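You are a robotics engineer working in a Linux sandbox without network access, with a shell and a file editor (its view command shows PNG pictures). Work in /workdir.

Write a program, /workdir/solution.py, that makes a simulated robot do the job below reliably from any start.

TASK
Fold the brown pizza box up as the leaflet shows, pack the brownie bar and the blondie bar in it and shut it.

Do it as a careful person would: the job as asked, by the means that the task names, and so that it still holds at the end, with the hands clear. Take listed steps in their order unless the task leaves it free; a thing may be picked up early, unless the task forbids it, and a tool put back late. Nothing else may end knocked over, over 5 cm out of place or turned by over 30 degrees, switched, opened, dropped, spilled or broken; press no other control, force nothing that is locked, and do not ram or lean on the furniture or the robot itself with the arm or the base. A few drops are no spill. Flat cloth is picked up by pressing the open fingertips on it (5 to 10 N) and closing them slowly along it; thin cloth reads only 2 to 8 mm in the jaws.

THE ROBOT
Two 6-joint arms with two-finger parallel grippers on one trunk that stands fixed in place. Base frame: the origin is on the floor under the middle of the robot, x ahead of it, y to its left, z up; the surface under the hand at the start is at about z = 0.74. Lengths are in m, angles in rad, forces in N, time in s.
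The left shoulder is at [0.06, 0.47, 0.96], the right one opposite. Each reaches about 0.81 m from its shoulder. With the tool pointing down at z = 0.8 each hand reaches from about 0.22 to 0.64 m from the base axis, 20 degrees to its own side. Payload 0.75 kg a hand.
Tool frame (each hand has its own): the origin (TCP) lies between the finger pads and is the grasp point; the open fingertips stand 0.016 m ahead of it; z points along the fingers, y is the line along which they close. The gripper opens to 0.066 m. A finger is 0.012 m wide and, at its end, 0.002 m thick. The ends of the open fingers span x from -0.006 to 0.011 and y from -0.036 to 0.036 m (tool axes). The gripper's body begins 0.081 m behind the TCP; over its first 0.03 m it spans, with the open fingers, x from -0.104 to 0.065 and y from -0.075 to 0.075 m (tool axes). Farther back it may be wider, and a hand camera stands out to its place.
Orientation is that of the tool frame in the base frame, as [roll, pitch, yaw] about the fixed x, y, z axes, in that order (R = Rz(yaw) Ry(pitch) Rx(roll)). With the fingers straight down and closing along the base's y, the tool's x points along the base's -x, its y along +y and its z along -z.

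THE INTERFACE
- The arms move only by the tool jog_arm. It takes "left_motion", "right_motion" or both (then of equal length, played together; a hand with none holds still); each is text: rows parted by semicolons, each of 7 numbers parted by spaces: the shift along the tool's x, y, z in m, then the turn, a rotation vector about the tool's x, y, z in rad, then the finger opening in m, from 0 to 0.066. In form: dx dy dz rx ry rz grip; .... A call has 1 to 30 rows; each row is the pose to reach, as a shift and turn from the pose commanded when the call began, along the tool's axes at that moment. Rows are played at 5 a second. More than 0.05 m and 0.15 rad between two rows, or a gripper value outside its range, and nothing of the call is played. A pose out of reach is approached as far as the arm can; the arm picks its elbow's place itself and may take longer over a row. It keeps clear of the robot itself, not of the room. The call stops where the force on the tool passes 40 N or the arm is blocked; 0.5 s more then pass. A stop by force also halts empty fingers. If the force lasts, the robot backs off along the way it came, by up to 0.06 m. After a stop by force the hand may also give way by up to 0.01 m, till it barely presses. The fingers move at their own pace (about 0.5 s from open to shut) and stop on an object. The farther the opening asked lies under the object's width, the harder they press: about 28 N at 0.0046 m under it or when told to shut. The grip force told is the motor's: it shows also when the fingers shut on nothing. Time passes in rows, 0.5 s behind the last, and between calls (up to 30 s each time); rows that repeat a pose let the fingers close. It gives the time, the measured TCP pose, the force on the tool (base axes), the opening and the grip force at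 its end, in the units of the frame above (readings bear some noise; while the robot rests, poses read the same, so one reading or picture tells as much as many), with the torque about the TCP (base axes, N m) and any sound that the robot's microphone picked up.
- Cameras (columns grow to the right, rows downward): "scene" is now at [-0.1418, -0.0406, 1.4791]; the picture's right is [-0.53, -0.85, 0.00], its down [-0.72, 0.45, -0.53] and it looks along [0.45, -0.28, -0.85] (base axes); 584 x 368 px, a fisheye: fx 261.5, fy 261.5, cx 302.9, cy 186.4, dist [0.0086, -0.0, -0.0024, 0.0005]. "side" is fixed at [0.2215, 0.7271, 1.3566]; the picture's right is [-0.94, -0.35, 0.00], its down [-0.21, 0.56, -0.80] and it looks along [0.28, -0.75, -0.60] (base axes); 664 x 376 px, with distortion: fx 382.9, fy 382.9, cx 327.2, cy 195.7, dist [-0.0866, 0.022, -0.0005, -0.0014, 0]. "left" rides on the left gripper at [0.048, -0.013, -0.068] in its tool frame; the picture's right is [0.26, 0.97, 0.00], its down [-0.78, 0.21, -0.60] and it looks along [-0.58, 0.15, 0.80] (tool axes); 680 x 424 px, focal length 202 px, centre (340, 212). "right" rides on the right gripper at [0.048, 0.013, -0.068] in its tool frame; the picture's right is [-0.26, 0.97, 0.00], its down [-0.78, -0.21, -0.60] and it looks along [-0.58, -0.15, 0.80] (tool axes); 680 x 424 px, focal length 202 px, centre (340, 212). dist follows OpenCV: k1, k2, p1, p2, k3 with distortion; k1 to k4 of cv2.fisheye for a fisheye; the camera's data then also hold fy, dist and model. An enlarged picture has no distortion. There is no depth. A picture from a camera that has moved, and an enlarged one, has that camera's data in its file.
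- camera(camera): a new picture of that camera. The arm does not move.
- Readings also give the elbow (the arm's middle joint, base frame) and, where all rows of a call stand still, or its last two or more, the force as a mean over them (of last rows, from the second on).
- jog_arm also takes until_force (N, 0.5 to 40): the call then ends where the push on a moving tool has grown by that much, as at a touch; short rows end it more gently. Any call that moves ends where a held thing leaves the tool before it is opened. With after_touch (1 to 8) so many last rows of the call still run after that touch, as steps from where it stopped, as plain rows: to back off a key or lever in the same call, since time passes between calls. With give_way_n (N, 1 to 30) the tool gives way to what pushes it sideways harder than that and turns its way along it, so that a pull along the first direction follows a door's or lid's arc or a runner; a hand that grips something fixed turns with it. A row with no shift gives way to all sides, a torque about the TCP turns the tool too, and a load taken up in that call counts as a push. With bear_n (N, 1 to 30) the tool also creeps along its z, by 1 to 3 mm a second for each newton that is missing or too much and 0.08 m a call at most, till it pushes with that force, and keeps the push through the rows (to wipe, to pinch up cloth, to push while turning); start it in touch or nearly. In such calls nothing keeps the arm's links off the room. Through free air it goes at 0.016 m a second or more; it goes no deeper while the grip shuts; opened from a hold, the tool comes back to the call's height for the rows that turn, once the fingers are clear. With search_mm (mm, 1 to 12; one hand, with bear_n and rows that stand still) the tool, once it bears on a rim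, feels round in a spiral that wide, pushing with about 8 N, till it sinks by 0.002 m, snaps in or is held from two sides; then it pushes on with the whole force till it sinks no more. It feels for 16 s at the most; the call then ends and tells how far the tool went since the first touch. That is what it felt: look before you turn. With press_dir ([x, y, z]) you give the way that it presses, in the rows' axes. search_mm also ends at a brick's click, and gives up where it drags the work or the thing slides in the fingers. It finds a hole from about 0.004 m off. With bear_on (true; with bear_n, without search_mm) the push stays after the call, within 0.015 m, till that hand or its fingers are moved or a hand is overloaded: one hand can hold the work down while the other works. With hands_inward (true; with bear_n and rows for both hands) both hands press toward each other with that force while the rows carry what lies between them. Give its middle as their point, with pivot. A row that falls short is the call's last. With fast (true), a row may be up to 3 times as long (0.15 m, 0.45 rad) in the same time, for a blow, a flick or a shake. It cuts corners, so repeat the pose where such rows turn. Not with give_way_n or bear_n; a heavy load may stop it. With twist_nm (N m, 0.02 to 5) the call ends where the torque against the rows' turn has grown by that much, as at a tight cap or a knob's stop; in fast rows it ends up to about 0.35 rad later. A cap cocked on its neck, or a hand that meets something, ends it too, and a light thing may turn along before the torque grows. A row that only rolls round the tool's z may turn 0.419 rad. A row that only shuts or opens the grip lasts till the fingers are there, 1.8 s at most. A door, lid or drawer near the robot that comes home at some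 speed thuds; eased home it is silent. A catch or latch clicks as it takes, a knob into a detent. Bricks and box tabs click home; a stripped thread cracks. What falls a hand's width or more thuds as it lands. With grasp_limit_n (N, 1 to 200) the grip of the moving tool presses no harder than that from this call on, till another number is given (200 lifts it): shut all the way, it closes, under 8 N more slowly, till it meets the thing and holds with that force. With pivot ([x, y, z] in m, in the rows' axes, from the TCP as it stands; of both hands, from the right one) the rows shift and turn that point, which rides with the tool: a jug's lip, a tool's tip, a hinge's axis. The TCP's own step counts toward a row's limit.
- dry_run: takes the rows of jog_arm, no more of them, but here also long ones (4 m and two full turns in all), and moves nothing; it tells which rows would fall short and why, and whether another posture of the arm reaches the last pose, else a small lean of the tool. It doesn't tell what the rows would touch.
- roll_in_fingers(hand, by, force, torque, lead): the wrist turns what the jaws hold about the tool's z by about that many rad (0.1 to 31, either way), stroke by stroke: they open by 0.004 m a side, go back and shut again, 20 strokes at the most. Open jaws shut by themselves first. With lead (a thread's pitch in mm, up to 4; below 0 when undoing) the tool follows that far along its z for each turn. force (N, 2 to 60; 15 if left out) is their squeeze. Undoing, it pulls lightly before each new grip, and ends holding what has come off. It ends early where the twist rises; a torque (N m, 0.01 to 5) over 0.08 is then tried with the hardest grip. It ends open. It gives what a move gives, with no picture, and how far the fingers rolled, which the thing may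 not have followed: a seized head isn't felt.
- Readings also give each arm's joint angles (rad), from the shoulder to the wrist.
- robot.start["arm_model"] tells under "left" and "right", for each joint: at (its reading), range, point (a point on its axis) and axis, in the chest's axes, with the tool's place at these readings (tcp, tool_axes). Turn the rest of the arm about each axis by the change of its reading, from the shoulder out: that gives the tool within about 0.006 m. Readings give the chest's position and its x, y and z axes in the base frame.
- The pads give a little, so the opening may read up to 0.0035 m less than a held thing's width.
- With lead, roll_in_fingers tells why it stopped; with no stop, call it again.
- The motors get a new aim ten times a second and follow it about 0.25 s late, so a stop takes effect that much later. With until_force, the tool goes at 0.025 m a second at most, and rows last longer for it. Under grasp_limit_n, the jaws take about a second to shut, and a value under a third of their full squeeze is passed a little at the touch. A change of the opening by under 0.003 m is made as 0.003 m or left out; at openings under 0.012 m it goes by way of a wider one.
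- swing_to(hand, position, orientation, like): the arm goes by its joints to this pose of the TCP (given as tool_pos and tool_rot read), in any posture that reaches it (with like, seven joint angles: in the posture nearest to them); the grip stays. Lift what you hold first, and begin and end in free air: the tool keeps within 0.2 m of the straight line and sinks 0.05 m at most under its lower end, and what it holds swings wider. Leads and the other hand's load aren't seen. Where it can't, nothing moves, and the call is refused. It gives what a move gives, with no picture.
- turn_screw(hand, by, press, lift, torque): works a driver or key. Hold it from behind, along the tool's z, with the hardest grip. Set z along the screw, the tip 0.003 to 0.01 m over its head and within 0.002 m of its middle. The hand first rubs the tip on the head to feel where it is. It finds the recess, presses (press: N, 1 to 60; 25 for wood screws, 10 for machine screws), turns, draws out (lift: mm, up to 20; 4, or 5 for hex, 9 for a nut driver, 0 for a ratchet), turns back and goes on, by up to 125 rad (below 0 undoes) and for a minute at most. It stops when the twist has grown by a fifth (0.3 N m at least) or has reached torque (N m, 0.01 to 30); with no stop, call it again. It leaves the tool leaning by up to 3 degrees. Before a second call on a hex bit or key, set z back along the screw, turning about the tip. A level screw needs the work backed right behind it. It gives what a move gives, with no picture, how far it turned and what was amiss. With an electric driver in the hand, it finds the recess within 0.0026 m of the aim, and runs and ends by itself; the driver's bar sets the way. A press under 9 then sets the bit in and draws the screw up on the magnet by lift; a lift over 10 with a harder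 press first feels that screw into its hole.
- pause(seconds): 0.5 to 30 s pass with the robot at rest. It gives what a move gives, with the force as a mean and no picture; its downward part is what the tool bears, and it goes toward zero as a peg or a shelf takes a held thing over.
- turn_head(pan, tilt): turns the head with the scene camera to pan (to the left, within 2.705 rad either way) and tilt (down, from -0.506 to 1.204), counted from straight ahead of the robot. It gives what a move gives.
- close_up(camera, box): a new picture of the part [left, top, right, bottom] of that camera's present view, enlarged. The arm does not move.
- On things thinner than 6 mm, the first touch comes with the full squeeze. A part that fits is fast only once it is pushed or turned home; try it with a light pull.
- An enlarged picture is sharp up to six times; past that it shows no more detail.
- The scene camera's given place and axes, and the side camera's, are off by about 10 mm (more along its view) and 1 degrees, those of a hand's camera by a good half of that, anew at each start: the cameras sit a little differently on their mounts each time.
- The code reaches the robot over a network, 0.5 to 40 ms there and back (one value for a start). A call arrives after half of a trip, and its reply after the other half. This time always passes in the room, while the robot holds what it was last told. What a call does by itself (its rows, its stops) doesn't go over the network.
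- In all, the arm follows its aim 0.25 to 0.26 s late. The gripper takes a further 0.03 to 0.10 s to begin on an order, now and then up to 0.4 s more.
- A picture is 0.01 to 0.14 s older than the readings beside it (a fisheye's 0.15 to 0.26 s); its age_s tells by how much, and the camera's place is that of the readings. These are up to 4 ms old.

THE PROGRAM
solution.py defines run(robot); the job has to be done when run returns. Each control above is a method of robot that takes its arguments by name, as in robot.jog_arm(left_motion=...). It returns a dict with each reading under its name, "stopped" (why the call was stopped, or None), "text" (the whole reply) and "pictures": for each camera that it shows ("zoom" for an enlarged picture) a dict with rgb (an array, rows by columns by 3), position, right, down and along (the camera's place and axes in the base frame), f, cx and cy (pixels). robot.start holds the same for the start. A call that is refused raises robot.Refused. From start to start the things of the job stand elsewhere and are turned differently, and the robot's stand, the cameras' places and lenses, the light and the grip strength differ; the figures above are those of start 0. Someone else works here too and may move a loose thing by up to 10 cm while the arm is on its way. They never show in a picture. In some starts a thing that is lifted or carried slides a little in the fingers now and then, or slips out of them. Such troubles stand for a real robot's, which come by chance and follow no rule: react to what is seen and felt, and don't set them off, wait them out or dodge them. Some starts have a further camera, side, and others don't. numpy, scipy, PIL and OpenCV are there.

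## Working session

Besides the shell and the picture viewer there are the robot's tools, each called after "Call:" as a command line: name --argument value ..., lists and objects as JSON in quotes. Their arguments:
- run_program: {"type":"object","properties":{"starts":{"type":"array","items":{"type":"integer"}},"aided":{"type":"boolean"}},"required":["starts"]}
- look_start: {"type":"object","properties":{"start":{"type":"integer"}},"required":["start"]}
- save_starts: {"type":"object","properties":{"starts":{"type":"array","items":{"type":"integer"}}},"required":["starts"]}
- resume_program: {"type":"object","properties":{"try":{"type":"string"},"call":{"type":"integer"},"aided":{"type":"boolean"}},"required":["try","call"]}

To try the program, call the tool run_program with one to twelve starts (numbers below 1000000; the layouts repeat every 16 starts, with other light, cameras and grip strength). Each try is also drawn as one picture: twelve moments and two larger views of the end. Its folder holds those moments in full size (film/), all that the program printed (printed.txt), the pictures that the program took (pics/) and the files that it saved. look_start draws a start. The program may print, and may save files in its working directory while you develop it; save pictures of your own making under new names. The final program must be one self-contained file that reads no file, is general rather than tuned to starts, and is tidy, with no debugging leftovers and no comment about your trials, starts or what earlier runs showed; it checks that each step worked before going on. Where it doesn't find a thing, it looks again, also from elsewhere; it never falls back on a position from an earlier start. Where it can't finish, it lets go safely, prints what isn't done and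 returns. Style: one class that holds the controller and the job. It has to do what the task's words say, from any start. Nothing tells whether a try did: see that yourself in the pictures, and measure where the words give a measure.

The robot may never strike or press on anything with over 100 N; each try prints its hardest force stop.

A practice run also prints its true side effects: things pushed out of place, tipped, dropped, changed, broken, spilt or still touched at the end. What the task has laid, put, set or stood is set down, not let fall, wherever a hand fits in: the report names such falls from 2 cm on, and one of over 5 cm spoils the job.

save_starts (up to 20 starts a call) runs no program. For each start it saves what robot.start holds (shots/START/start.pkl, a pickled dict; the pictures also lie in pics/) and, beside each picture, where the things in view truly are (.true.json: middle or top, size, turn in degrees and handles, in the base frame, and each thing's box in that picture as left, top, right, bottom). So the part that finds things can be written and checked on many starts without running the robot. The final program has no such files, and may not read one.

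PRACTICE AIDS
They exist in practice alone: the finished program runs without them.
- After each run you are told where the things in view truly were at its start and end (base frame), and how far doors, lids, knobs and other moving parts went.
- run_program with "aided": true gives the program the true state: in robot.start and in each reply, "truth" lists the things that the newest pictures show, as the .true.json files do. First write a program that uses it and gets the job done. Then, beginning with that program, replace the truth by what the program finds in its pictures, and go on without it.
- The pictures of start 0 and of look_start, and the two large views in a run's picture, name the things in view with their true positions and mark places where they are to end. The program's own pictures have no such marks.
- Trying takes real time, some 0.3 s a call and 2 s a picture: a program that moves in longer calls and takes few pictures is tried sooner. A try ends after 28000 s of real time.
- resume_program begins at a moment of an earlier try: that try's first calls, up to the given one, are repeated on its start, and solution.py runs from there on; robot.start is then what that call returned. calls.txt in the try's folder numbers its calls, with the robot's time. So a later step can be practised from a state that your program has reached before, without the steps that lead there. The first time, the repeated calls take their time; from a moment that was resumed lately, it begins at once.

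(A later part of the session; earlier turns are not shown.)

```bash
cd /workdir && sed -n 480,870p job.py
```

```text
    def stand_by(self, arm):
        """Takes a hand up and back toward its shoulder, out of the other's way."""
        self.travel(arm, np.array([20, 200 * arm.sign, 140.0]), self.facing(arm, -Z - 0.15 * self.homeward(arm), U))
        self.play()

    def limit_grip(self, arm, newtons):
        self.play()
        self.line(arm)
        self.play(grasp_limit_n=newtons)

    def withdraw(self):
        """Lets go of whatever the hands touch, setting a held bar down first, and parks them."""
        arms = sorted(self.arms, key=lambda arm: -arm.force[2])
        for arm in arms:
            arm.rows, arm.aim, arm.force = [], self.joints(arm), NONE
            arm.grip = 0 if self.holds_bar(arm) else self.opening(arm)
        for arm in arms:
            self.line(arm, rows=2)
            point, axes = self.pose(arm, TIP)
            if self.holds_bar(arm):
                point[2] = 10
                self.line(arm, point, step=6)
            if point[2] < 200:
                self.line(arm, grip=min(self.opening(arm) + 25, OPEN), rows=4)
                self.line(arm, self.within_reach(arm, point - 55 * axes[:, 2], axes), step=12)
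            self.limit_grip(arm, 200)
        self.park(*self.arms)

    # ---------------------------------------------------------------- seeing

    def camera_pose(self, arm, joints, offsets, mount):
        """A hand camera's place and its axes (right, down, along) in the base frame."""
        point, axes, _ = forward(joints + offsets, arm.sign)
        place, camera = self.camera_mount(arm, mount)
        return point + axes @ place, axes @ camera

    def camera_mount(self, arm, mount):
        axes = tool_axes((-0.5767, 0.153 * arm.sign, 0.8025), np.array([0.2562 * arm.sign, 0.9666, 0]))
        return (np.array([47.5, -12.6 * arm.sign, -68]) + mount[:3],
                spin(mount[3:]) @ np.column_stack([axes[:, 1], -axes[:, 0], axes[:, 2]]))

    def view(self, picture, camera, slack):
        """A picture in shares of the table's white, with its camera's data and how far those may be off
        (mm, degrees). The colour of that white is the usual one of all the camera's pictures."""
        rgb = picture['rgb'] + np.float32(4)
        white = np.median(rgb[rgb[..., 2] >= np.percentile(rgb[..., 2], 88)], 0)
        self.tints[camera].append(white / white[0])
        return SimpleNamespace(
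            rgb=rgb / np.float32(white[0] * np.median(self.tints[camera], 0)), exposure=white[0], slack=slack,
            place=1000 * np.array(picture['position']),
            axes=np.column_stack([picture['right'], picture['down'], picture['along']]),
            focal=np.array([picture['f'], picture.get('fy', picture['f'])]),
            centre=np.array([picture['cx'], picture['cy']]),
            fisheye=picture['dist'] if picture.get('model') == 'fisheye' else None)

    def hand_view(self, arm):
        view = self.view(self.call('camera', camera=arm.name)['pictures'][arm.name], arm.name, (2, 0.4))
        view.joints = self.joints(arm)
        view.place, view.axes = self.camera_pose(arm, view.joints, arm.offsets, arm.mount)
        return view

    def scene_view(self, picture):
        return moved(self.view(picture, 'scene', (3, 0.15)), *self.scene_error)

    def box_view(self):
        """The scene camera's enlarged view of the box and of all the room that its blank takes."""
        pixels = project(self.overview, np.vstack([edge_points(panel_poses(self.box, state)) for state in (self.angles, {})]))
        size = self.overview.rgb.shape[1::-1]
        corners = np.clip([pixels.min(0) - 10, pixels.max(0) + 10], 0, size).astype(int)
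        return self.scene_view(self.call('close_up', camera='scene', box=corners.ravel().tolist())['pictures']['zoom'])

    def match_edges(self, view, poses, reach):
        """Finds the box's visible edges in a view, each within so many steps of where it should be.

        A step is a pixel, or 0.9 mm if that is more. An edge shows as a change of colour against the
        table, as a dark groove where it is a flat crease, as a light line where it is cut and faces up,
        and otherwise as a change of shade.
        """
        axes, shifts = poses
        points, own = edge_points(poses), axes[EDGES.panel]
        along, normal = np.einsum('nij,nj->ni', own, EDGES.along), own[:, :, 2]
        outward, rays = np.cross(along, normal), unit(points - view.place)
        step = np.maximum(np.linalg.norm(points - view.place, axis=1) / view.focal[0], 0.9)[:, None]
        sideways = unit(np.cross(rays, along))
        sideways *= np.sign(dot(sideways, outward) + 1e-9)[:, None]
        (inner, inner_gap), (outer, outer_gap) = (first_panel(poses, view.place, points + k * sideways * (2.5 * step + 1))
                                                  for k in (-1, 1))
        faces = axes[:, :, 2] * np.sign(dot(view.place - shifts, axes[:, :, 2]))[:, None]
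        level = (outer >= 0) & (dot(faces[outer], faces[EDGES.panel]) > cos(10)) & (abs(outer_gap) < 12)
        joined = EDGES.crease & (outer == PARENTS[EDGES.panel])
        topmost = ~EDGES.crease & (outward[:, 2] > 0.6) & (dot(outward, rays) < -0.6) & (outer_gap > -2)
        topmost &= (inner == EDGES.panel) | (inner_gap > 0) & ((inner >= 0) | (outer < 0))
        usable = topmost | (inner == EDGES.panel) & (joined | (outer_gap > -2) & ~level)
        usable &= np.linalg.norm(np.cross(rays, along), axis=1) > 0.3
        topmost &= outer >= 0
        points = points + CARD / 2 * np.where(joined[:, None], unit(faces[EDGES.panel] + faces[outer] + 1e-9),
                                              normal * (np.sign(dot(sideways, normal)) * ~topmost)[:, None])

        offsets = np.arange(-reach - 4, reach + 4.1, 0.5)
        middle, beside, ahead = (project(view, points + shift)[:, None, None] for shift in (0, sideways * step, along))
        pixels = middle + (beside - middle) * offsets[:, None, None] + (ahead - middle) * np.linspace(-2, 2, 5)[:, None]
        red, _, blue = np.moveaxis(sample(view.rgb, pixels) + 1e-3, -1, 0)
        lit = gaussian_filter1d(1.0 * is_robot(red, blue).any(2), 2, axis=1) < 0.02
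        light, brown = np.log(red).mean(2), np.log(red / blue).mean(2)

        def slope(profile, width):
            return gaussian_filter1d(profile, width, axis=1, order=1, mode='nearest')

        scores = np.select([kind[:, None] for kind in (outer < 0, topmost, level)],
                           [-16 * slope(brown, 2), -50 * slope(slope(light, 1.5), 1.5), 250 * slope(slope(light, 3), 3)],
                           30 * abs(slope(light, 2))) * lit
        usable &= lit[:, len(offsets) // 2]
        found, clear = peaks(scores[:, 8:-8] * np.exp(-0.5 * (offsets[8:-8] / reach) ** 2), offsets[8:-8], 0.3)
        clear &= usable
        return SimpleNamespace(panel=EDGES.panel[clear], points=points[clear], ways=(sideways / step)[clear],
                               misses=found[clear], expected=usable.sum())

    def cover(self, view, poses):
        """How much more of what is brown than of the bare table the box would cover in a view."""
        red, _, blue = np.moveaxis(view.rgb[4::8, 4::8], -1, 0)
        evidence = np.clip((np.log(red / blue) - 0.22) * 9, -1, 1) * ~is_robot(red, blue)
        rows, columns = np.nonzero(evidence)
        rays = np.column_stack([(np.column_stack([columns, rows]) * 8 + 4.5 - view.centre) / view.focal, np.ones(len(rows))])
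        return evidence[rows, columns][first_panel(poses, view.place, view.place + rays @ view.axes.T)[0] >= 0].sum()

    def fit(self, views, box, angles, slack, folds, reaches):
        """Fits the box, the cameras and some folds to views. Slack and folds tell how far they may be off."""
        def state():
            shifts, turns = change[3 + len(folds):].reshape(-1, 2, 3).transpose(1, 0, 2)
            return ([moved(view, shift, spin(np.radians(turned))) for view, shift, turned in zip(views, shifts, turns)],
                    box + change[:3], {**angles, **{name: angles[name] + more for name, more in zip(folds, change[3:])}})

        def slopes(edges, number):
            def turning(centre, axis):
                return np.radians(dot(np.cross(axis, edges.points - centre), edges.ways))

            columns = [*edges.ways.T[:2], turning(poses[1][0], Z)]
            for name in folds:
                (point, direction), (axes, shift) = hinge_of(name), (part[NUMBERS[name]] for part in poses)
                columns.append(turning(axes @ point + shift, axes @ direction) * np.isin(edges.panel, carried_by(name)))
            camera = np.zeros((len(views), 6, len(edges.panel)))
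            camera[number] = *edges.ways.T, *(turning(cameras[number].place, axis) for axis in np.eye(3))
            return np.vstack([columns, *-camera]).T

        spread = np.array([slack, slack, slack / 3, *folds.values(), *np.repeat([view.slack for view in views], 3)])
        change = np.zeros(len(spread))
        for reach in reaches:
            cameras, *shape = state()
            poses = panel_poses(*shape)
            found = [self.match_edges(camera, poses, reach) for camera in cameras]
            effects = np.vstack([slopes(edges, number) for number, edges in enumerate(found)]) * spread
            misses = np.concatenate([edges.misses for edges in found])
            for scale in (reach / 2, reach / 4):
                weights = 0.25 / (scale ** 2 + misses ** 2)
                step = np.linalg.solve(effects.T * weights @ effects + np.eye(len(spread)),
                                       effects.T @ (weights * misses) - change / (spread + 1e-9))
                change, misses = change + step * spread, misses - effects @ step
        cameras, *shape = state()
        good, expected = np.sum(abs(misses) < 1.2), sum(edges.expected for edges in found)
        cover = sum(self.cover(camera, panel_poses(*shape)) for camera in cameras)
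        return SimpleNamespace(views=cameras, box=shape[0], angles=shape[1], share=good / max(expected, 100),
                               good=good, expected=expected, cover=cover,  # dev
                               score=good - 0.45 * expected + 0.5 * cover)

    def from_above(self, view, height, centre, span, cell):
        """A level square of a view, rows along y and columns along x: its places, and how light, how
        yellow and how red they are against the bare table."""
        places = np.dstack(np.meshgrid(*[np.arange(-span, span + 0.1, cell)] * 2)) + centre[:2]
        pixels = project(view, np.dstack([places, np.full(places.shape[:2], TABLE + height)]))
        red, green, blue = np.moveaxis(sample(view.rgb, pixels) + 1e-3, -1, 0)
        return SimpleNamespace(places=places, cell=cell, light=red, yellow=np.log(green / blue), red=np.log(red / green))

    def best_cover(self, top, evidence, shape, radius, yaws):
        """Where a shape covers the most evidence: how much, what share of its area that is, and its place and turn."""
        cells = int(radius / top.cell)
        grid = np.dstack(np.meshgrid(*[np.arange(-cells, cells + 1) * top.cell] * 2))
        padded = cv2.copyMakeBorder(np.float32(evidence), *[cells] * 4, cv2.BORDER_CONSTANT)
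        found = []
        for yaw in yaws:
            weights = np.float32(shape(grid @ turn(Z, yaw)[:2, :2]))
            _, score, _, (column, row) = cv2.minMaxLoc(cv2.matchTemplate(padded, weights, cv2.TM_CCORR))
            found.append((score, score / weights[weights > 0].sum(), *top.places[row, column], yaw))
        score, share, *place = max(found)
        return SimpleNamespace(score=score, share=share, place=np.array(place))

    def find_box(self, view, turns, state):
        """Where the box, in that state and turned by no more than that, best covers what is brown in a view."""
        top = self.from_above(view, 0, WALL_WORK, 500, 4)
        evidence = np.clip((top.yellow + top.red - 0.17) * 9, -1, 1) * (top.light > 0.45)
        origin, frame = self.box_frame()
        points = origin + (top.places - WALL_WORK[:2]).reshape(-1, 2) @ frame[:, :2].T
        shown = first_panel(panel_poses(self.box, {**self.angles, **state}), view.place, points)[0] >= 0
        return self.best_cover(top, evidence, lambda places: sample(shown.reshape(evidence.shape), places / 4 + 125.5),
                               400, self.box[2] + np.arange(-turns, turns + 1, 2))

    def find_bar(self, view, name, centre, span, cell):
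        """The place and turn of a bar near a centre in a view, or None."""
        def shape(places):
            beyond = (abs(places) - BAR[:2] / 2).max(-1)
            return np.clip(0.5 - beyond / cell, 0, 1) * 2 - (beyond < 14)

        top = self.from_above(view, BAR[2], centre, span, cell)
        if name == 'brownie':
            evidence = (top.light > 0.12) & (top.light < 0.65) & (top.red > 0.2) & (top.red > top.yellow)
        else:
            evidence = (top.light > 0.5) & (top.red > 0.04) & (top.yellow > top.red + 0.2)
        found = self.best_cover(top, evidence, shape, 85, np.arange(-90, 90, cell))
        self.note(f'{name} {found.share:.2f} {found.place}')
        return found.place if found.share > 0.5 else None

    def finger_outline(self):
        """Points on the open fingertips' outline in the tool's frame, their directions and their side."""
        rows = []
        for side in (-1, 1):
            near, far = np.array([6.17, OPEN / 2, 16]), np.array([-3.26, OPEN / 2, 16])
            outer, back = np.array([0.206, 0.435, -1]), np.array([-0.377, 0.11, -1])
            for first, last, count in ((near + 2.9 * V + 28 * outer, near + 2.9 * V + 1.5 * outer, 14),
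                                       (near - 1.4 * U, far + 1.4 * U, 8), (far + 1.5 * back, far + 40 * back, 14)):
                rows += [(*place * (1, side, 1), *unit(last - first) * (1, side, 1), side)
                         for place in np.linspace(first, last, count)]
        rows = np.array(rows)
        return rows[:, :3], rows[:, 3:6], rows[:, 6:]

    def find_fingers(self, arm, views):
        """Finds the fingertips in a hand's pictures; returns their miss as a function of the camera's mount."""
        places, along, side = self.finger_outline()
        bright = np.minimum(np.max([view.rgb[..., 0] * view.exposure for view in views], 0), 164)

        def outline(mount, shifts=NONE):
            place, axes = self.camera_mount(arm, mount)
            view = SimpleNamespace(**{**vars(views[0]), 'place': place, 'axes': axes})
            pixels, ahead = project(view, places - shifts), project(view, places + along - shifts)
            return pixels, ahead, unit(ahead - pixels)[..., ::-1] * (-1, 1) * side

        shifts = np.stack(np.meshgrid(*[np.arange(-18, 19, 1.5)] * 3), -1).reshape(-1, 1, 3)
        pixels, _, normals = outline(np.zeros(6), shifts)
        contrast = sample(bright, pixels + 3 * normals) - sample(bright, pixels - 3 * normals)
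        mount = np.append(shifts[contrast.sum(1).argmax(), 0], NONE)
        for reach in (5, 3, 2):
            pixels, _, normals = outline(mount)
            offsets = np.arange(-reach - 3, reach + 3.1, 0.25)
            profile = sample(bright, pixels[:, None] + normals[:, None] * offsets[:, None])
            found, clear = peaks(gaussian_filter1d(profile, 3, axis=1, order=1)[:, 12:-12], offsets[12:-12], 3)
            seen = pixels + normals * found[:, None]

            def misses(mount):
                return across(*outline(mount)[:2], seen)[clear]

            mount = least_squares(lambda mount: np.append(misses(mount), mount[3:] * 50), mount, loss='soft_l1',
                                  f_scale=0.4, x_scale='jac').x
        if np.sum(abs(misses(mount)) < 1) < 40:
            raise Setback(f'the {arm.name} camera does not show its fingertips')
        arm.mount = mount
        return misses

    def adjust(self, sights, fingers):
        """Fits the joints' offsets, the cameras' mounts and the box's place to where the cameras saw themselves."""
        def misses(values):
            origin, frame = self.box_frame(values[24:])
            rows = []
            for arm, (offsets, mount) in zip(self.arms, values[:24].reshape(2, 2, 6)):
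                rows += [offsets / 0.035, mount / np.repeat((5, 0.01), 3), fingers[arm.name](mount)]
                for joints, seen_place, seen_axes in sights[arm.name].values():
                    place, axes = self.camera_pose(arm, joints, offsets, mount)
                    rows += [(place + 100 * axes[:, 2] - origin - frame @ (seen_place + 100 * seen_axes[:, 2])) / 0.7,
                             spin_of(axes.T @ frame @ seen_axes) / 0.003]
            return np.concatenate(rows)

        start = np.concatenate([part for arm in self.arms for part in (arm.offsets, arm.mount)] + [self.box])
        result = least_squares(misses, start, loss='soft_l1', f_scale=1.5, x_scale='jac', max_nfev=12)
        for arm, (offsets, mount) in zip(self.arms, result.x[:24].reshape(2, 2, 6)):
            arm.offsets, arm.mount = offsets, mount
        self.box = result.x[24:]
        return result.cost / sum(map(len, sights.values()))

    def scene_views(self):
        """Pictures of the table, with the hands out of the way and the head turned another way each time."""
        self.park(*self.arms)
        for pan, tilt in GAZES:
            self.call('turn_head', pan=pan, tilt=tilt)
            self.call('pause', seconds=0.6)
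            self.overview = self.scene_view(self.call('camera', camera='scene')['pictures']['scene'])
            yield self.overview

    def survey(self, turns, states=({},)):
        """Finds the box roughly, in whichever of the states it is."""
        for view in self.scene_views():
            found = max((self.find_box(view, turns, state) for state in states), key=lambda found: found.score)
            self.note(f'box {found.share:.2f} {found.place}')
            if found.share > 0.3:
                self.box = found.place
                return
        raise Setback('the box is nowhere to be seen')

    def tour(self, arm):
        """Pictures of the table from several postures of an arm."""
        origin, frame = self.box_frame()
        centre, home, views = (np.array([390, 20, TABLE]) - origin) @ frame, self.homeward(arm), []
        for back, aside, height, lean, roll in ((40, 0, 190, 0, 0), (90, 50, 130, 15, 40), (30, -60, 120, 15, -40),
                                                (120, -30, 110, 30, -20), (20, 40, 100, 25, 10), (130, 0, 120, -5, 0)):
            axes = self.facing(arm, -Z * cos(lean) - home * sin(lean), np.cross(Z, home)) @ turn(Z, roll)
            self.swing(arm, centre + back * home + aside * np.cross(Z, home) + height * Z, axes, grip=OPEN)
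            self.settle(arm, tries=1)
            views.append(self.hand_view(arm))
        self.park(arm)
        return views

    def sight(self, view, tilts):
        """A view of the flat blank with its camera put where it truly stood; None if that is unclear."""
        for tilt in tilts:
            fit = self.fit([moved(view, NONE, spin(np.radians(tilt)))], self.box, self.angles, 0, {}, (30, 20, 12, 6, 3, 2))
            if fit.share > 0.68:
                self.note(f'{fit.good} of {fit.expected} {tilt}')
                return fit.views[0]
        return None

    def calibrate(self):
        """Looks at the flat blank from several postures to learn where the hands and the cameras truly are."""
        views = {arm.name: self.tour(arm) for arm in self.arms}
        fingers = {arm.name: self.find_fingers(arm, views[arm.name]) for arm in self.arms}
        sights, misfit = {name: {} for name in views}, np.inf
        tilts = sorted(itertools.product((0, -6, 6), repeat=3), key=np.linalg.norm)
        for again, arm in itertools.product((False, True), self.arms):
            seen = sights[arm.name]
            for number, view in enumerate(views[arm.name]):
                view.slack, (view.place, view.axes) = (25, 4), self.camera_pose(arm, view.joints, arm.offsets, arm.mount)
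                if number not in seen and (true := self.sight(view, tilts[:1 if again else 7 if seen else 27])):
                    origin, frame = self.box_frame()
                    seen[number] = view.joints, (true.place - origin) @ frame, frame.T @ true.axes
                    misfit = self.adjust(sights, fingers)
        self.note(f'adjusted {misfit:.1f} {[len(seen) for seen in sights.values()]}')
        self.scene_error = NONE, np.eye(3)
        view = self.box_view()
        view.slack = 15, 1.5
        true = self.sight(view, np.divide(tilts, 4))
        if min(map(len, sights.values())) < 3 or misfit > 20 or not true:
            raise Setback('the views of the blank do not agree')
        self.scene_error = true.place - view.place, true.axes @ view.axes.T

    def interpret(self, views, choices, slack):
        """The best fit of the box to views. Each choice lists states that some folds may be in, the likeliest first."""
        def worth(fit):
            return fit.score + 6 * sum(all(abs(fit.angles[name] - angle) < 6 for name, angle in states[0].items())
                                       for states in choices)

        def best_of(states, box, angles, reaches):
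            return max((self.fit(views, box, {**angles, **state}, slack, folds, reaches) for state in states), key=worth)

        folds = {name: 3 for name, angle in self.angles.items() if angle and not (self.locked and name in LOCKED)}
        folds.update({name: 8 for states in choices for state in states for name in state})
        best = best_of(choices[0] if choices else [{}], self.box, self.angles, (3 * slack, 1.5 * slack, 4, 2))
        for states in choices:
            best = best_of([{}, *states], best.box, best.angles, (8, 4, 2))
        for name in ('back', 'lid', 'flap'):
            if best.share < 0.8 and name in folds:
                states = [{name: best.angles[name] + more} for more in (0, -14, -7, 7, 14)]
                best = best_of(states, best.box, best.angles, (15, 8, 4, 2))
        return best

    def update(self, views, choices, slack):
        """Takes the box's place and folds from views of the hands' cameras and one of the scene camera."""
        views = [*views, self.box_view()]
        fit = self.interpret(views, choices, slack)
        self.note_fit(views, fit, choices, slack)
        if fit.share < 0.58:
            raise Setback('the box is not where it was')
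        self.box, self.angles = fit.box, fit.angles
        return fit.views

    def locate(self, arm, *choices):
        """Finds the box and its folds from where a hand is, and its place as that hand has to reckon with it."""
        view = self.hand_view(arm)
        true = self.update([view], choices, 5)[0]
        error = true.place - view.place + 100 * (true.axes - view.axes)[:, 2]
        self.box = self.box - (*error[:2], 0)

    def hover(self, arm, point, axes, tip=TIP, grip=None, choices=()):
        """Goes to a place near the work and finds the box anew from there."""
        self.travel(arm, point, axes, tip, grip)
        self.settle(arm, tries=1)
        self.locate(arm, *choices)

    def look(self, *choices):
        """Finds the box and its folds from high above, with each hand that has room there. The hands end parked."""
        self.park(*self.arms)
        views, rough = [], self.interpret([self.box_view()], choices, 10)
        for arm in self.arms:
            home = self.homeward(arm)
            if self.skyline(70 * home, 200 * home, rough.angles) < 155:
                axes = self.facing(arm, 0.1 * home - Z, np.cross(Z, home))
                self.travel(arm, self.within_reach(arm, 70 * home + 175 * Z, axes), axes)
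```

```bash
cd /workdir && sed -n 870,1300p job.py
```

```text
                self.travel(arm, self.within_reach(arm, 70 * home + 175 * Z, axes), axes)
                self.settle(arm, tries=1)
                views.append(self.hand_view(arm))
                self.park(arm)
        return self.update(views, choices, 10)

    def find_anew(self, *choices):
        """Finds the box again, wherever it now is."""
        self.survey(30, choices[0])
        self.look(*choices)

    def on_panel(self, name, spot, angles=None):
        """Where a spot of the flat blank now is in the box's frame, and how its panel is turned."""
        axes, shift = (part[NUMBERS[name]] for part in panel_poses(NONE, {**self.angles, **(angles or {})}))
        return axes @ (*spot, CARD / 2) + shift - TABLE * Z, axes

    # --------------------------------------------------------------- folding

    def hold(self, arm, u, v, lean, force=25, closing=U):
        """Presses the floor of the box on the table with shut fingers; afresh, if they have been shoved."""
        pressing = arm.force.any() and np.linalg.norm(self.reading[arm.name + '_force']) < force + 8
        if pressing and np.linalg.norm(self.pose(arm, TIP)[0] - (u, v, 0)) < 20:
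            return
        axes = self.facing(arm, -np.array([*lean, 1]), closing)
        self.travel(arm, np.array([u, v, 15.0]), axes, grip=0, height=15 if arm.force.any() else 90)
        self.settle(arm, tries=1)
        self.line(arm, np.array([u, v, 4.0]), step=6)
        self.line(arm, force=-force * Z)
        self.play()
        self.note(f"hold {force} {np.round(self.reading[arm.name + '_force'])}", arm)

    def carry(self, arms, goal, pull):
        """Moves the hands that hold the box along with it to a goal, and makes up for what they lag behind."""
        start, holds = self.box, [(self.pose(arm, TIP)[0], *self.pose(arm, TIP, arm.aim), arm.force) for arm in arms]
        steps = int(max(np.linalg.norm(goal[:2] - start[:2]) / 6, abs(goal[2] - start[2]) / 1.5)) + 1
        for part in np.arange(1, steps + 1) / steps:
            self.box = start + (goal - start) * part
            for arm, (_, point, axes, press) in zip(arms, holds):
                way = unit(point - self.pose(arm, TIP, arm.aim)[0])
                self.queue(arm, self.solve(arm, point - axes @ TIP, axes), 0, press + pull * way)
        for _ in range(2):
            self.play()
            for arm, (touch, *_) in zip(arms, holds):
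                lag = np.clip(touch - self.pose(arm, TIP)[0], -15, 15) * (1, 1, 0)
                self.note(f'lag {lag}')
                self.line(arm, self.pose(arm, TIP, arm.aim)[0] + lag, force=arm.force, step=6)
        self.play()
        for arm in arms:
            arm.aim = self.joints(arm)

    def drag(self, goal, leeway=20):
        """Slides the box to a goal if it is far off: by its front wall once that is locked, else under two fingertips."""
        for attempt in range(3):
            if np.linalg.norm((goal - self.box) * (1, 1, 2.5)) < (14 if attempt else leeway):
                return
            if self.locked:
                self.clamp(0, 1)
                self.carry([self.right], goal, 0)
                self.unclamp()
            else:
                for arm, v in zip(self.arms, (85, -130) if max(self.angles.values()) < 12 else (200, -25)):
                    for u, lean in itertools.product((0, 25, 50, 75), np.outer((0.3, 0.45, 0.12), self.homeward(arm))):
                        if self.comfortable(arm, np.array([u, v, 0]), self.facing(arm, -Z - lean, U)):
                            break
                    self.hold(arm, u, v, lean[:2], force=14)
                    arm.aim = self.joints(arm)
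                    self.line(arm, force=-9 * Z)
                self.play()
                self.carry(self.arms, goal, 3.5)
                for arm in self.arms:
                    self.let_go(arm)
                self.play()
            self.look()

    def let_go(self, arm, height=90):
        self.line(arm, rows=2)
        self.rise(arm, height)

    def hook(self, arm, inward, lean):
        """Tool axes and fingertip corner for catching an edge with the inside of the outer finger."""
        along = np.cross(Z, inward)
        along = along * np.sign(along @ self.homeward(arm))
        skew = unit(inward - 0.25 * along)
        fingers = unit(-Z * cos(lean) - np.cross(np.cross(skew, along), skew) * sin(lean) + 0.11 * skew)
        axes = self.facing(arm, fingers, unit(skew + 0.11 * Z))
        return axes, np.array([6.2 if axes[2, 0] < 0 else -3.3, -np.sign(axes[:, 1] @ inward) * OPEN / 2, 16])

    def catch(self, arm, edge, inward, corner, push):
        """Slides a fingertip over the table against a flat panel's edge and presses on it, so that friction
        can lift the panel. Returns where the fingertip then is."""
        holder = self.other(arm)
        self.line(arm, edge - 8 * inward + 8 * Z, tip=corner, step=12)
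        self.line(arm, edge - 8 * inward - 4 * Z, tip=corner, step=4)
        self.play()
        arm.aim = self.joints(arm)
        level = self.pose(arm, corner)[0][2] * Z
        self.note(f'level {level[2]:.1f}')
        self.line(arm, edge + 3 * inward + level, tip=corner, force=4 * inward - 2 * Z, step=2.5)
        self.play()
        self.note('caught', arm, corner, edge)
        arm.aim = self.joints(arm)
        self.line(arm, force=push * inward - 2 * Z, rows=4)
        self.line(holder, force=holder.force[2] * Z - 0.5 * push * inward, rows=4)
        return self.pose(arm, corner)[0]

    def pry(self, arm, states, edge, inward, radius, lean):
        """Gets a flat panel off the table. Friction carries it up and leaves it ajar; a second, lighter
        stroke then has its edge on the face of the finger."""
        axes, corner = self.hook(arm, inward, lean)
        holder, pressing = self.other(arm), self.other(arm).force
        for attempt in range(7):
            spot, push = edge + np.cross(Z, inward) * 5 * (attempt % 3), 14.0 + min(attempt, 3)
            outside = spot - 8 * inward
            self.travel(arm, outside + 55 * Z, axes, corner, OPEN, height=55 if attempt else 90)
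            self.settle(arm, tries=1)
            self.locate(arm, states)
            if sum(self.angles[name] for name in states[0]) > 15:
                return
            start = self.catch(arm, spot, inward, corner, push)
            for rise in (1, 2, 3.5, 5.5, 8, 11, 14, 17, 20, 23):
                angle = np.degrees(np.arcsin(rise / radius))
                goal = start + radius * (1 - cos(angle)) * inward + rise * Z
                self.line(arm, goal, tip=corner, force=push * (cos(angle) * inward - sin(angle) * Z) + min(3, rise / 8) * Z)
            self.play()
            self.note('lift', arm, corner, goal)
            self.line(holder, force=pressing - 2 * inward, rows=3)
            self.line(arm, goal + 2 * Z, tip=corner, rows=3)
            self.line(arm, outside + goal[2] * Z, tip=corner)
            self.line(arm, outside, tip=corner, step=8)
            self.line(arm, edge + 2 * inward, tip=corner, step=5)
            for angle in np.arange(8, 69, 6):
                goal = edge + (radius * (1 - cos(angle)) + 2) * inward + max(0, radius * sin(angle) - 9) * Z
                self.line(arm, goal, tip=corner, force=np.interp(angle, (25, 70), (7, 2)) * inward, step=6)
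            self.play()
            self.note('scoop', arm, corner, goal)
            self.line(holder, force=pressing)
            self.line(arm, outside + goal[2] * Z, tip=corner)
        raise Setback('a panel would not come off the table')

    def bend(self, name, goal, peak, stroke):
        """Bends a crease to a peak, farther if need be, until it springs back to about its goal."""
        for attempt in itertools.count():
            if self.angles[name] > goal - 5:
                return
            if attempt == 3:
                raise Setback(f'the {name} does not stay up')
            stroke(name, peak)
            if self.angles[name] > 0.75 * goal:
                peak += min(goal - self.angles[name], 8)

    def pry_side(self, name):
        sign = SIDES[name.split()[0]]
        arm, v = self.left if sign > 0 else self.right, 57 - 7 * sign
        self.stand_by(arm)
        self.hold(self.other(arm), -70 * sign, v, (-0.05 - 0.27 * sign, 0.08 - 0.55 * sign), force=27)
        self.pry(arm, sweep(name, 0, 40), np.array([143.0 * sign, v, 0]), -sign * U, 52, 23 + 9 * sign)

    def crease_side(self, name, peak):
        """Bends a side wall far over and holds it there, so that it springs back to about upright."""
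        sign = SIDES[name.split()[0]]
        arm = self.left if sign > 0 else self.right
        if arm.force.any():
            self.stand_by(arm)
        self.hold(self.other(arm), *((-20, -70, (-0.12, -0.4)) if sign > 0 else (40, 84, (-0.1, 0.55))))
        inward, hinge = -sign * U, np.array([91.0 * sign, 62 * arm.sign, CARD / 2])
        axes, corner = self.hook(arm, inward, 23 + 9 * sign)

        def wall(angle, radius=38):
            return hinge + radius * (sin(angle) * Z - cos(angle) * inward) - sin(angle) * inward - cos(angle) * Z

        self.hover(arm, wall(15, 62) + 50 * Z, axes, corner, OPEN)
        self.line(arm, wall(15, 60), axes, corner)
        for angle in np.linspace(30, 125, 12):
            self.line(arm, wall(angle), tip=corner)
        self.settle(arm, tries=1)
        self.note('125', arm, corner, wall(125))
        self.line(arm, wall(peak), tip=corner, rows=3)
        self.settle(arm, tries=3)
        self.call('pause', seconds=4)
        self.note('peak', arm, corner, wall(peak))
        self.line(arm, wall(105), tip=corner)
        self.line(arm, wall(60, 42), tip=corner)
        self.rise(arm, 90)
        self.settle(arm, tries=1)
        self.locate(arm, sweep(name, 86, 30))

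    def raise_sides(self):
        self.drag(WALL_WORK)
        for name in ('near side', 'far side'):
            if self.angles[name] < 15:
                self.pry_side(name)
        for name in ('far side', 'near side'):
            self.bend(name, 85, 141, self.crease_side)

    def pinch_fold(self, arm, name, spot, fingers, camera, peak, seconds=4):
        """Pinches a panel at a spot and bends it over its hinge, so that it springs back to 0.6 of that."""
        def grasp(angle, back=0):
            sides = {side: np.interp(angle, (60, 120), (self.angles[side], 89)) for side in ('near side', 'far side')}
            point, axes = self.on_panel(name, spot, {**sides, name: angle})
            return point - back * (axes @ jaws)[:, 2], axes @ jaws

        jaws = tool_axes(fingers, np.cross(fingers, camera))
        self.hover(arm, *grasp(self.angles[name], 55), grip=36)
        start = self.angles[name]
        self.line(arm, *grasp(start), step=12)
        self.line(arm, grip=0)
        self.line(arm, rows=3)
        for angle in np.linspace(start, peak, int(peak - start) // 6 + 1):
            self.line(arm, *grasp(angle))
        self.play()
        self.call('pause', seconds=seconds)
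        self.note('peak', arm, TIP, grasp(peak)[0])
        for angle in np.linspace(peak, 0.6 * peak, 10):
            self.line(arm, *grasp(angle))
        self.line(arm, grip=OPEN / 2)
        self.line(arm, rows=2)
        self.line(arm, *grasp(0.6 * peak, 60), grip=OPEN)
        self.settle(arm, tries=1)
        self.locate(arm, [{name: angle} for angle in (0.6 * peak - 4, 0.45 * peak, start)])

    def fold_ear(self, name, peak):
        which, end, _ = name.split()
        arm, sign = self.right if end == 'front' else self.left, SIDES[which]
        if end == 'front':
            self.hold(self.left, 40, 84, (-0.1, 0.55))
        else:
            self.stand_by(arm)
            self.clamp(6 - 62 * sign, 15)
        fingers = -sign * U - 0.12 * (1 + sign) * arm.sign * V
        self.pinch_fold(arm, name, (119 * sign, 127 * arm.sign), fingers, sign * arm.sign * V, peak)
        if end == 'back':
            self.stand_by(arm)
            self.unclamp()

    def fold_front_ears(self):
        self.drag(WALL_WORK)
        for which in SIDES:
            self.bend(which + ' front ear', 75, 135, self.fold_ear)

    def raise_front(self):
        arm = self.right
        self.hold(self.left, 40, 84, (-0.1, 0.55))
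        if self.angles['front'] > 30:
            return
        self.pry(arm, FRONT_STATES[-3:], np.array([76, -202.3, 0]), V, 54, 8)
        axes = self.facing(arm, -Z + 0.55 * V, V)
        corner = TIP - V * np.sign(axes[1, 1]) * OPEN / 2
        self.line(arm, np.array([0, -215.0, 55]), axes, corner)
        self.line(arm, np.array([0, -212.0, 5]), tip=corner, step=10)
        self.line(arm, np.array([0, -178.0, 7]), tip=corner, step=8)
        for angle in range(12, 91, 6):
            self.line(arm, np.array([0, -95.5 - 72 * cos(angle), 72 * sin(angle)]), tip=corner, force=V * angle / 70)
        self.settle(arm, tries=1)
        self.call('pause', seconds=3)
        self.note('front up', arm, corner)
        self.line(arm, np.array([0, -135.0, 65]), tip=corner)
        self.line(arm, np.array([0, -185.0, 65]), tip=corner)
        self.rise(arm, 125)
        self.settle(arm, tries=1)
        self.locate(arm, FRONT_STATES[-5:])
        if self.angles['front'] < 30:
            raise Setback('the front wall did not come up')

    def astride(self, upper, lower):
        """The right hand's pose that has its fingertips at two points, one either side of a crease along u."""
        return dict(point=(upper + lower) / 2, grip=np.linalg.norm(upper - lower),
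                    axes=self.facing(self.right, np.cross(upper - lower, U), upper - lower))

    def roll_inner_wall(self):
        """One finger pushes the inner wall over and, when that is level, draws the front wall back against
        the other finger, so that the ears slip under. The jaws end shut on the double wall."""
        arm = self.right
        poses = [self.astride(np.array([55.0, *step[:2]]), np.array([55.0, *step[2:]])) for step in ROLL]
        self.travel(arm, **poses[0])
        self.settle(arm, tries=1)
        for attempt in itertools.count():
            for pose in poses[1:11 if attempt else 10]:
                self.line(arm, **pose, step=8, rows=3)
            self.line(arm, rows=6)
            self.play()
            self.note(f'roll {self.opening(arm):.0f}', arm, TIP, pose['point'])
            if attempt and self.pose(arm, TIP)[0][2] < 51 + 2 * attempt:
                break
            for pose in poses[8::-1]:
                self.line(arm, **pose, step=12)
            if attempt == 3:
                self.play()
                raise Setback('the inner wall catches on the ears')
            self.play()  # dev
            self.note('back')
        for pose in poses[11:]:
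            self.line(arm, **pose, step=8, rows=3)
        self.line(arm, grip=0, rows=3)
        self.line(arm, rows=4)
        self.play()
        self.note(f'pinch {self.opening(arm):.1f}', arm)
        if self.pose(arm, TIP)[0][2] > 40 or not 3.8 < self.opening(arm) < 9:
            raise Setback('the inner wall did not come down')

    def press_tabs(self):
        """Presses on top of the lightly pinched double wall until its tabs sit in their slots."""
        arm, spot, aside = self.left, np.array([-55, -88, 57.0]), np.array([-70, 30, 110.0])
        self.let_go(arm)
        self.limit_grip(self.right, 3)
        self.travel(arm, aside, self.facing(arm, np.array([0.36, -0.4, -1]), U), grip=0)
        self.line(arm, spot + 18 * Z)
        self.settle(arm)
        self.line(arm, spot, step=5)
        self.line(arm, force=-30 * Z)
        self.line(arm, rows=3)
        self.play()
        self.note(f'pressed {self.opening(self.right):.1f}', arm)
        self.line(self.right, grip=OPEN, rows=3)
        self.play(grasp_limit_n=200)
        self.let_go(arm, 75)
        self.line(arm, aside)
        self.stand_by(arm)
        self.rise(self.right, 90)

    def lock_front(self):
        """Raises the front wall and rolls the inner wall over the ears, until the tabs are heard or seen to be in."""
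        def latched():
            return self.angles['front'] > 80 and (self.clicks > 1 or self.angles['top'] + self.angles['inner'] > 172)

        self.drag(WALL_WORK)
        if not latched():
            self.raise_front()
            self.clicks = 0
            self.roll_inner_wall()
            self.press_tabs()
            self.look([LOCKED, *FRONT_STATES[1:]])
        if not latched():
            raise Setback('the tabs did not catch')
        self.locked = True
        self.angles.update(LOCKED)

    def fold_back_ears(self):
        self.drag(WALL_WORK)
        for which in SIDES:
            self.bend(which + ' back ear', 73, 150, self.fold_ear)

    def clamp(self, u, force):
        """Holds the box down by its front wall with the right hand."""
        arm = self.right
        self.travel(arm, np.array([u, -92.3, 33]), self.facing(arm, -Z, V), grip=40)
        self.settle(arm)
        self.line(arm, grip=0, rows=4)
        self.line(arm, force=-force * Z)
        self.play()

    def unclamp(self):
        self.line(self.right, rows=2)
        self.line(self.right, grip=40, rows=4)
        self.rise(self.right, 90)

    def firm_front(self):
        """Presses the top of the front wall level again, since clamping makes it ride up."""
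        arm, spot = self.right, np.array([0, -92.3, 56])
        self.hover(arm, spot + 35 * Z, self.facing(arm, -Z, U), grip=0)
        self.line(arm, spot + 10 * Z)
        self.settle(arm)
        self.line(arm, spot, step=5)
        self.line(arm, force=-25 * Z)
        self.line(arm, force=arm.force, rows=3)
        self.play()
        self.note(f"firmed {np.round(self.reading[arm.name + '_force'])}", arm)
        self.let_go(arm)

    def pry_lid(self):
        """Lifts the flat lid by friction on the flap's edge, so far that it stays ajar."""
        arm, edge = self.left, np.array([0, 374.3, 0])
        axes, corner = self.hook(arm, -V, 8)
        for attempt in range(7):
            self.hold_floor()
            self.hover(arm, edge + 40 * V + 130 * Z, axes, corner, OPEN, [AJAR_STATES])
            if self.on_panel('flap', edge[:2])[0][2] > 15:
                return
            self.hover(arm, edge + 8 * V + 45 * Z, axes, corner)
            start = self.catch(arm, edge + 5 * (attempt % 3) * U, -V, corner, 13)
            for angle in (0.3, 0.6, 1, 1.5, 2.2, 3, 4, 5, *range(7, 30, 2), *range(30, 52, 3)):
                along = cos(angle) * V + sin(angle) * Z
                self.line(arm, start + 227.6 * (along - V), tip=corner, force=-np.interp(angle, (30, 50), (13, 6)) * along)
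            self.play()
            self.note('up', arm, corner, start + 227.6 * (along - V))
            self.line(self.right, force=self.right.force[2] * Z)
            self.line(arm, rows=10)
            for angle, radius in ((42, 235), (33, 255), (28, 285)):
                self.line(arm, (0, 146.7, 0) + radius * (cos(angle) * V + sin(angle) * Z), tip=corner)
        raise Setback('the lid would not come off the table')

    def raise_back(self):
        """Takes the lid by its flap and pulls the back wall upright with it."""
        arm, ajar, pressing = self.left, self.angles['back'] + self.angles['lid'], self.right.force

        def grasp(back, away=0):
            lid, flap = (np.interp(back, (0, 40, 90), angles) for angles in ((ajar, 8, 10), (50 - ajar, 15, -20)))
            point, axes = self.on_panel('flap', (0, 350), {'back': back, 'lid': lid, 'flap': flap})
            return point + away * axes[:, 1], self.facing(arm, -axes[:, 1], axes[:, 2])

        axes = grasp(0)[1]
        lower = TIP - V * np.sign(axes[2, 1]) * 20
        outside, under = (np.maximum(self.on_panel('flap', (0, v))[0] + shift, (-np.inf, 0, 2))
                          for v, shift in ((374, 14 * (V - Z)), (355, -9 * Z)))
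        self.line(self.right, force=pressing / 2)
        self.travel(arm, outside + 6 * Z, axes, lower, grip=40, height=outside[2] + 60)
        self.settle(arm, tries=1)
        self.line(arm, outside, tip=lower, step=4)
        self.line(arm, under, tip=lower, step=6)
        self.line(arm, *grasp(0), grip=0, rows=6)
        self.line(arm, rows=3)
        self.play()
        self.note('pinched', arm)
        self.line(self.right, force=pressing)
        for back in range(0, 91, 5):
            self.line(arm, *grasp(back), force=np.interp(back, (20, 70), (0, 6)) * (cos(back) * V + sin(back) * Z))
        self.play()
        self.call('pause', seconds=4)
        self.note('held', arm)
        for back in range(85, 49, -5):
            self.line(arm, *grasp(back))
        self.line(arm, grip=40, rows=3)
        self.line(arm, *grasp(50, 70), grip=OPEN)
        self.settle(arm, tries=1)
        self.locate(arm, AJAR_STATES)

    def raise_lid(self):
        if self.angles['back'] < 15:
            self.drag(LID_WORK)
            self.firm_front()
            self.pry_lid()
            self.raise_back()
```

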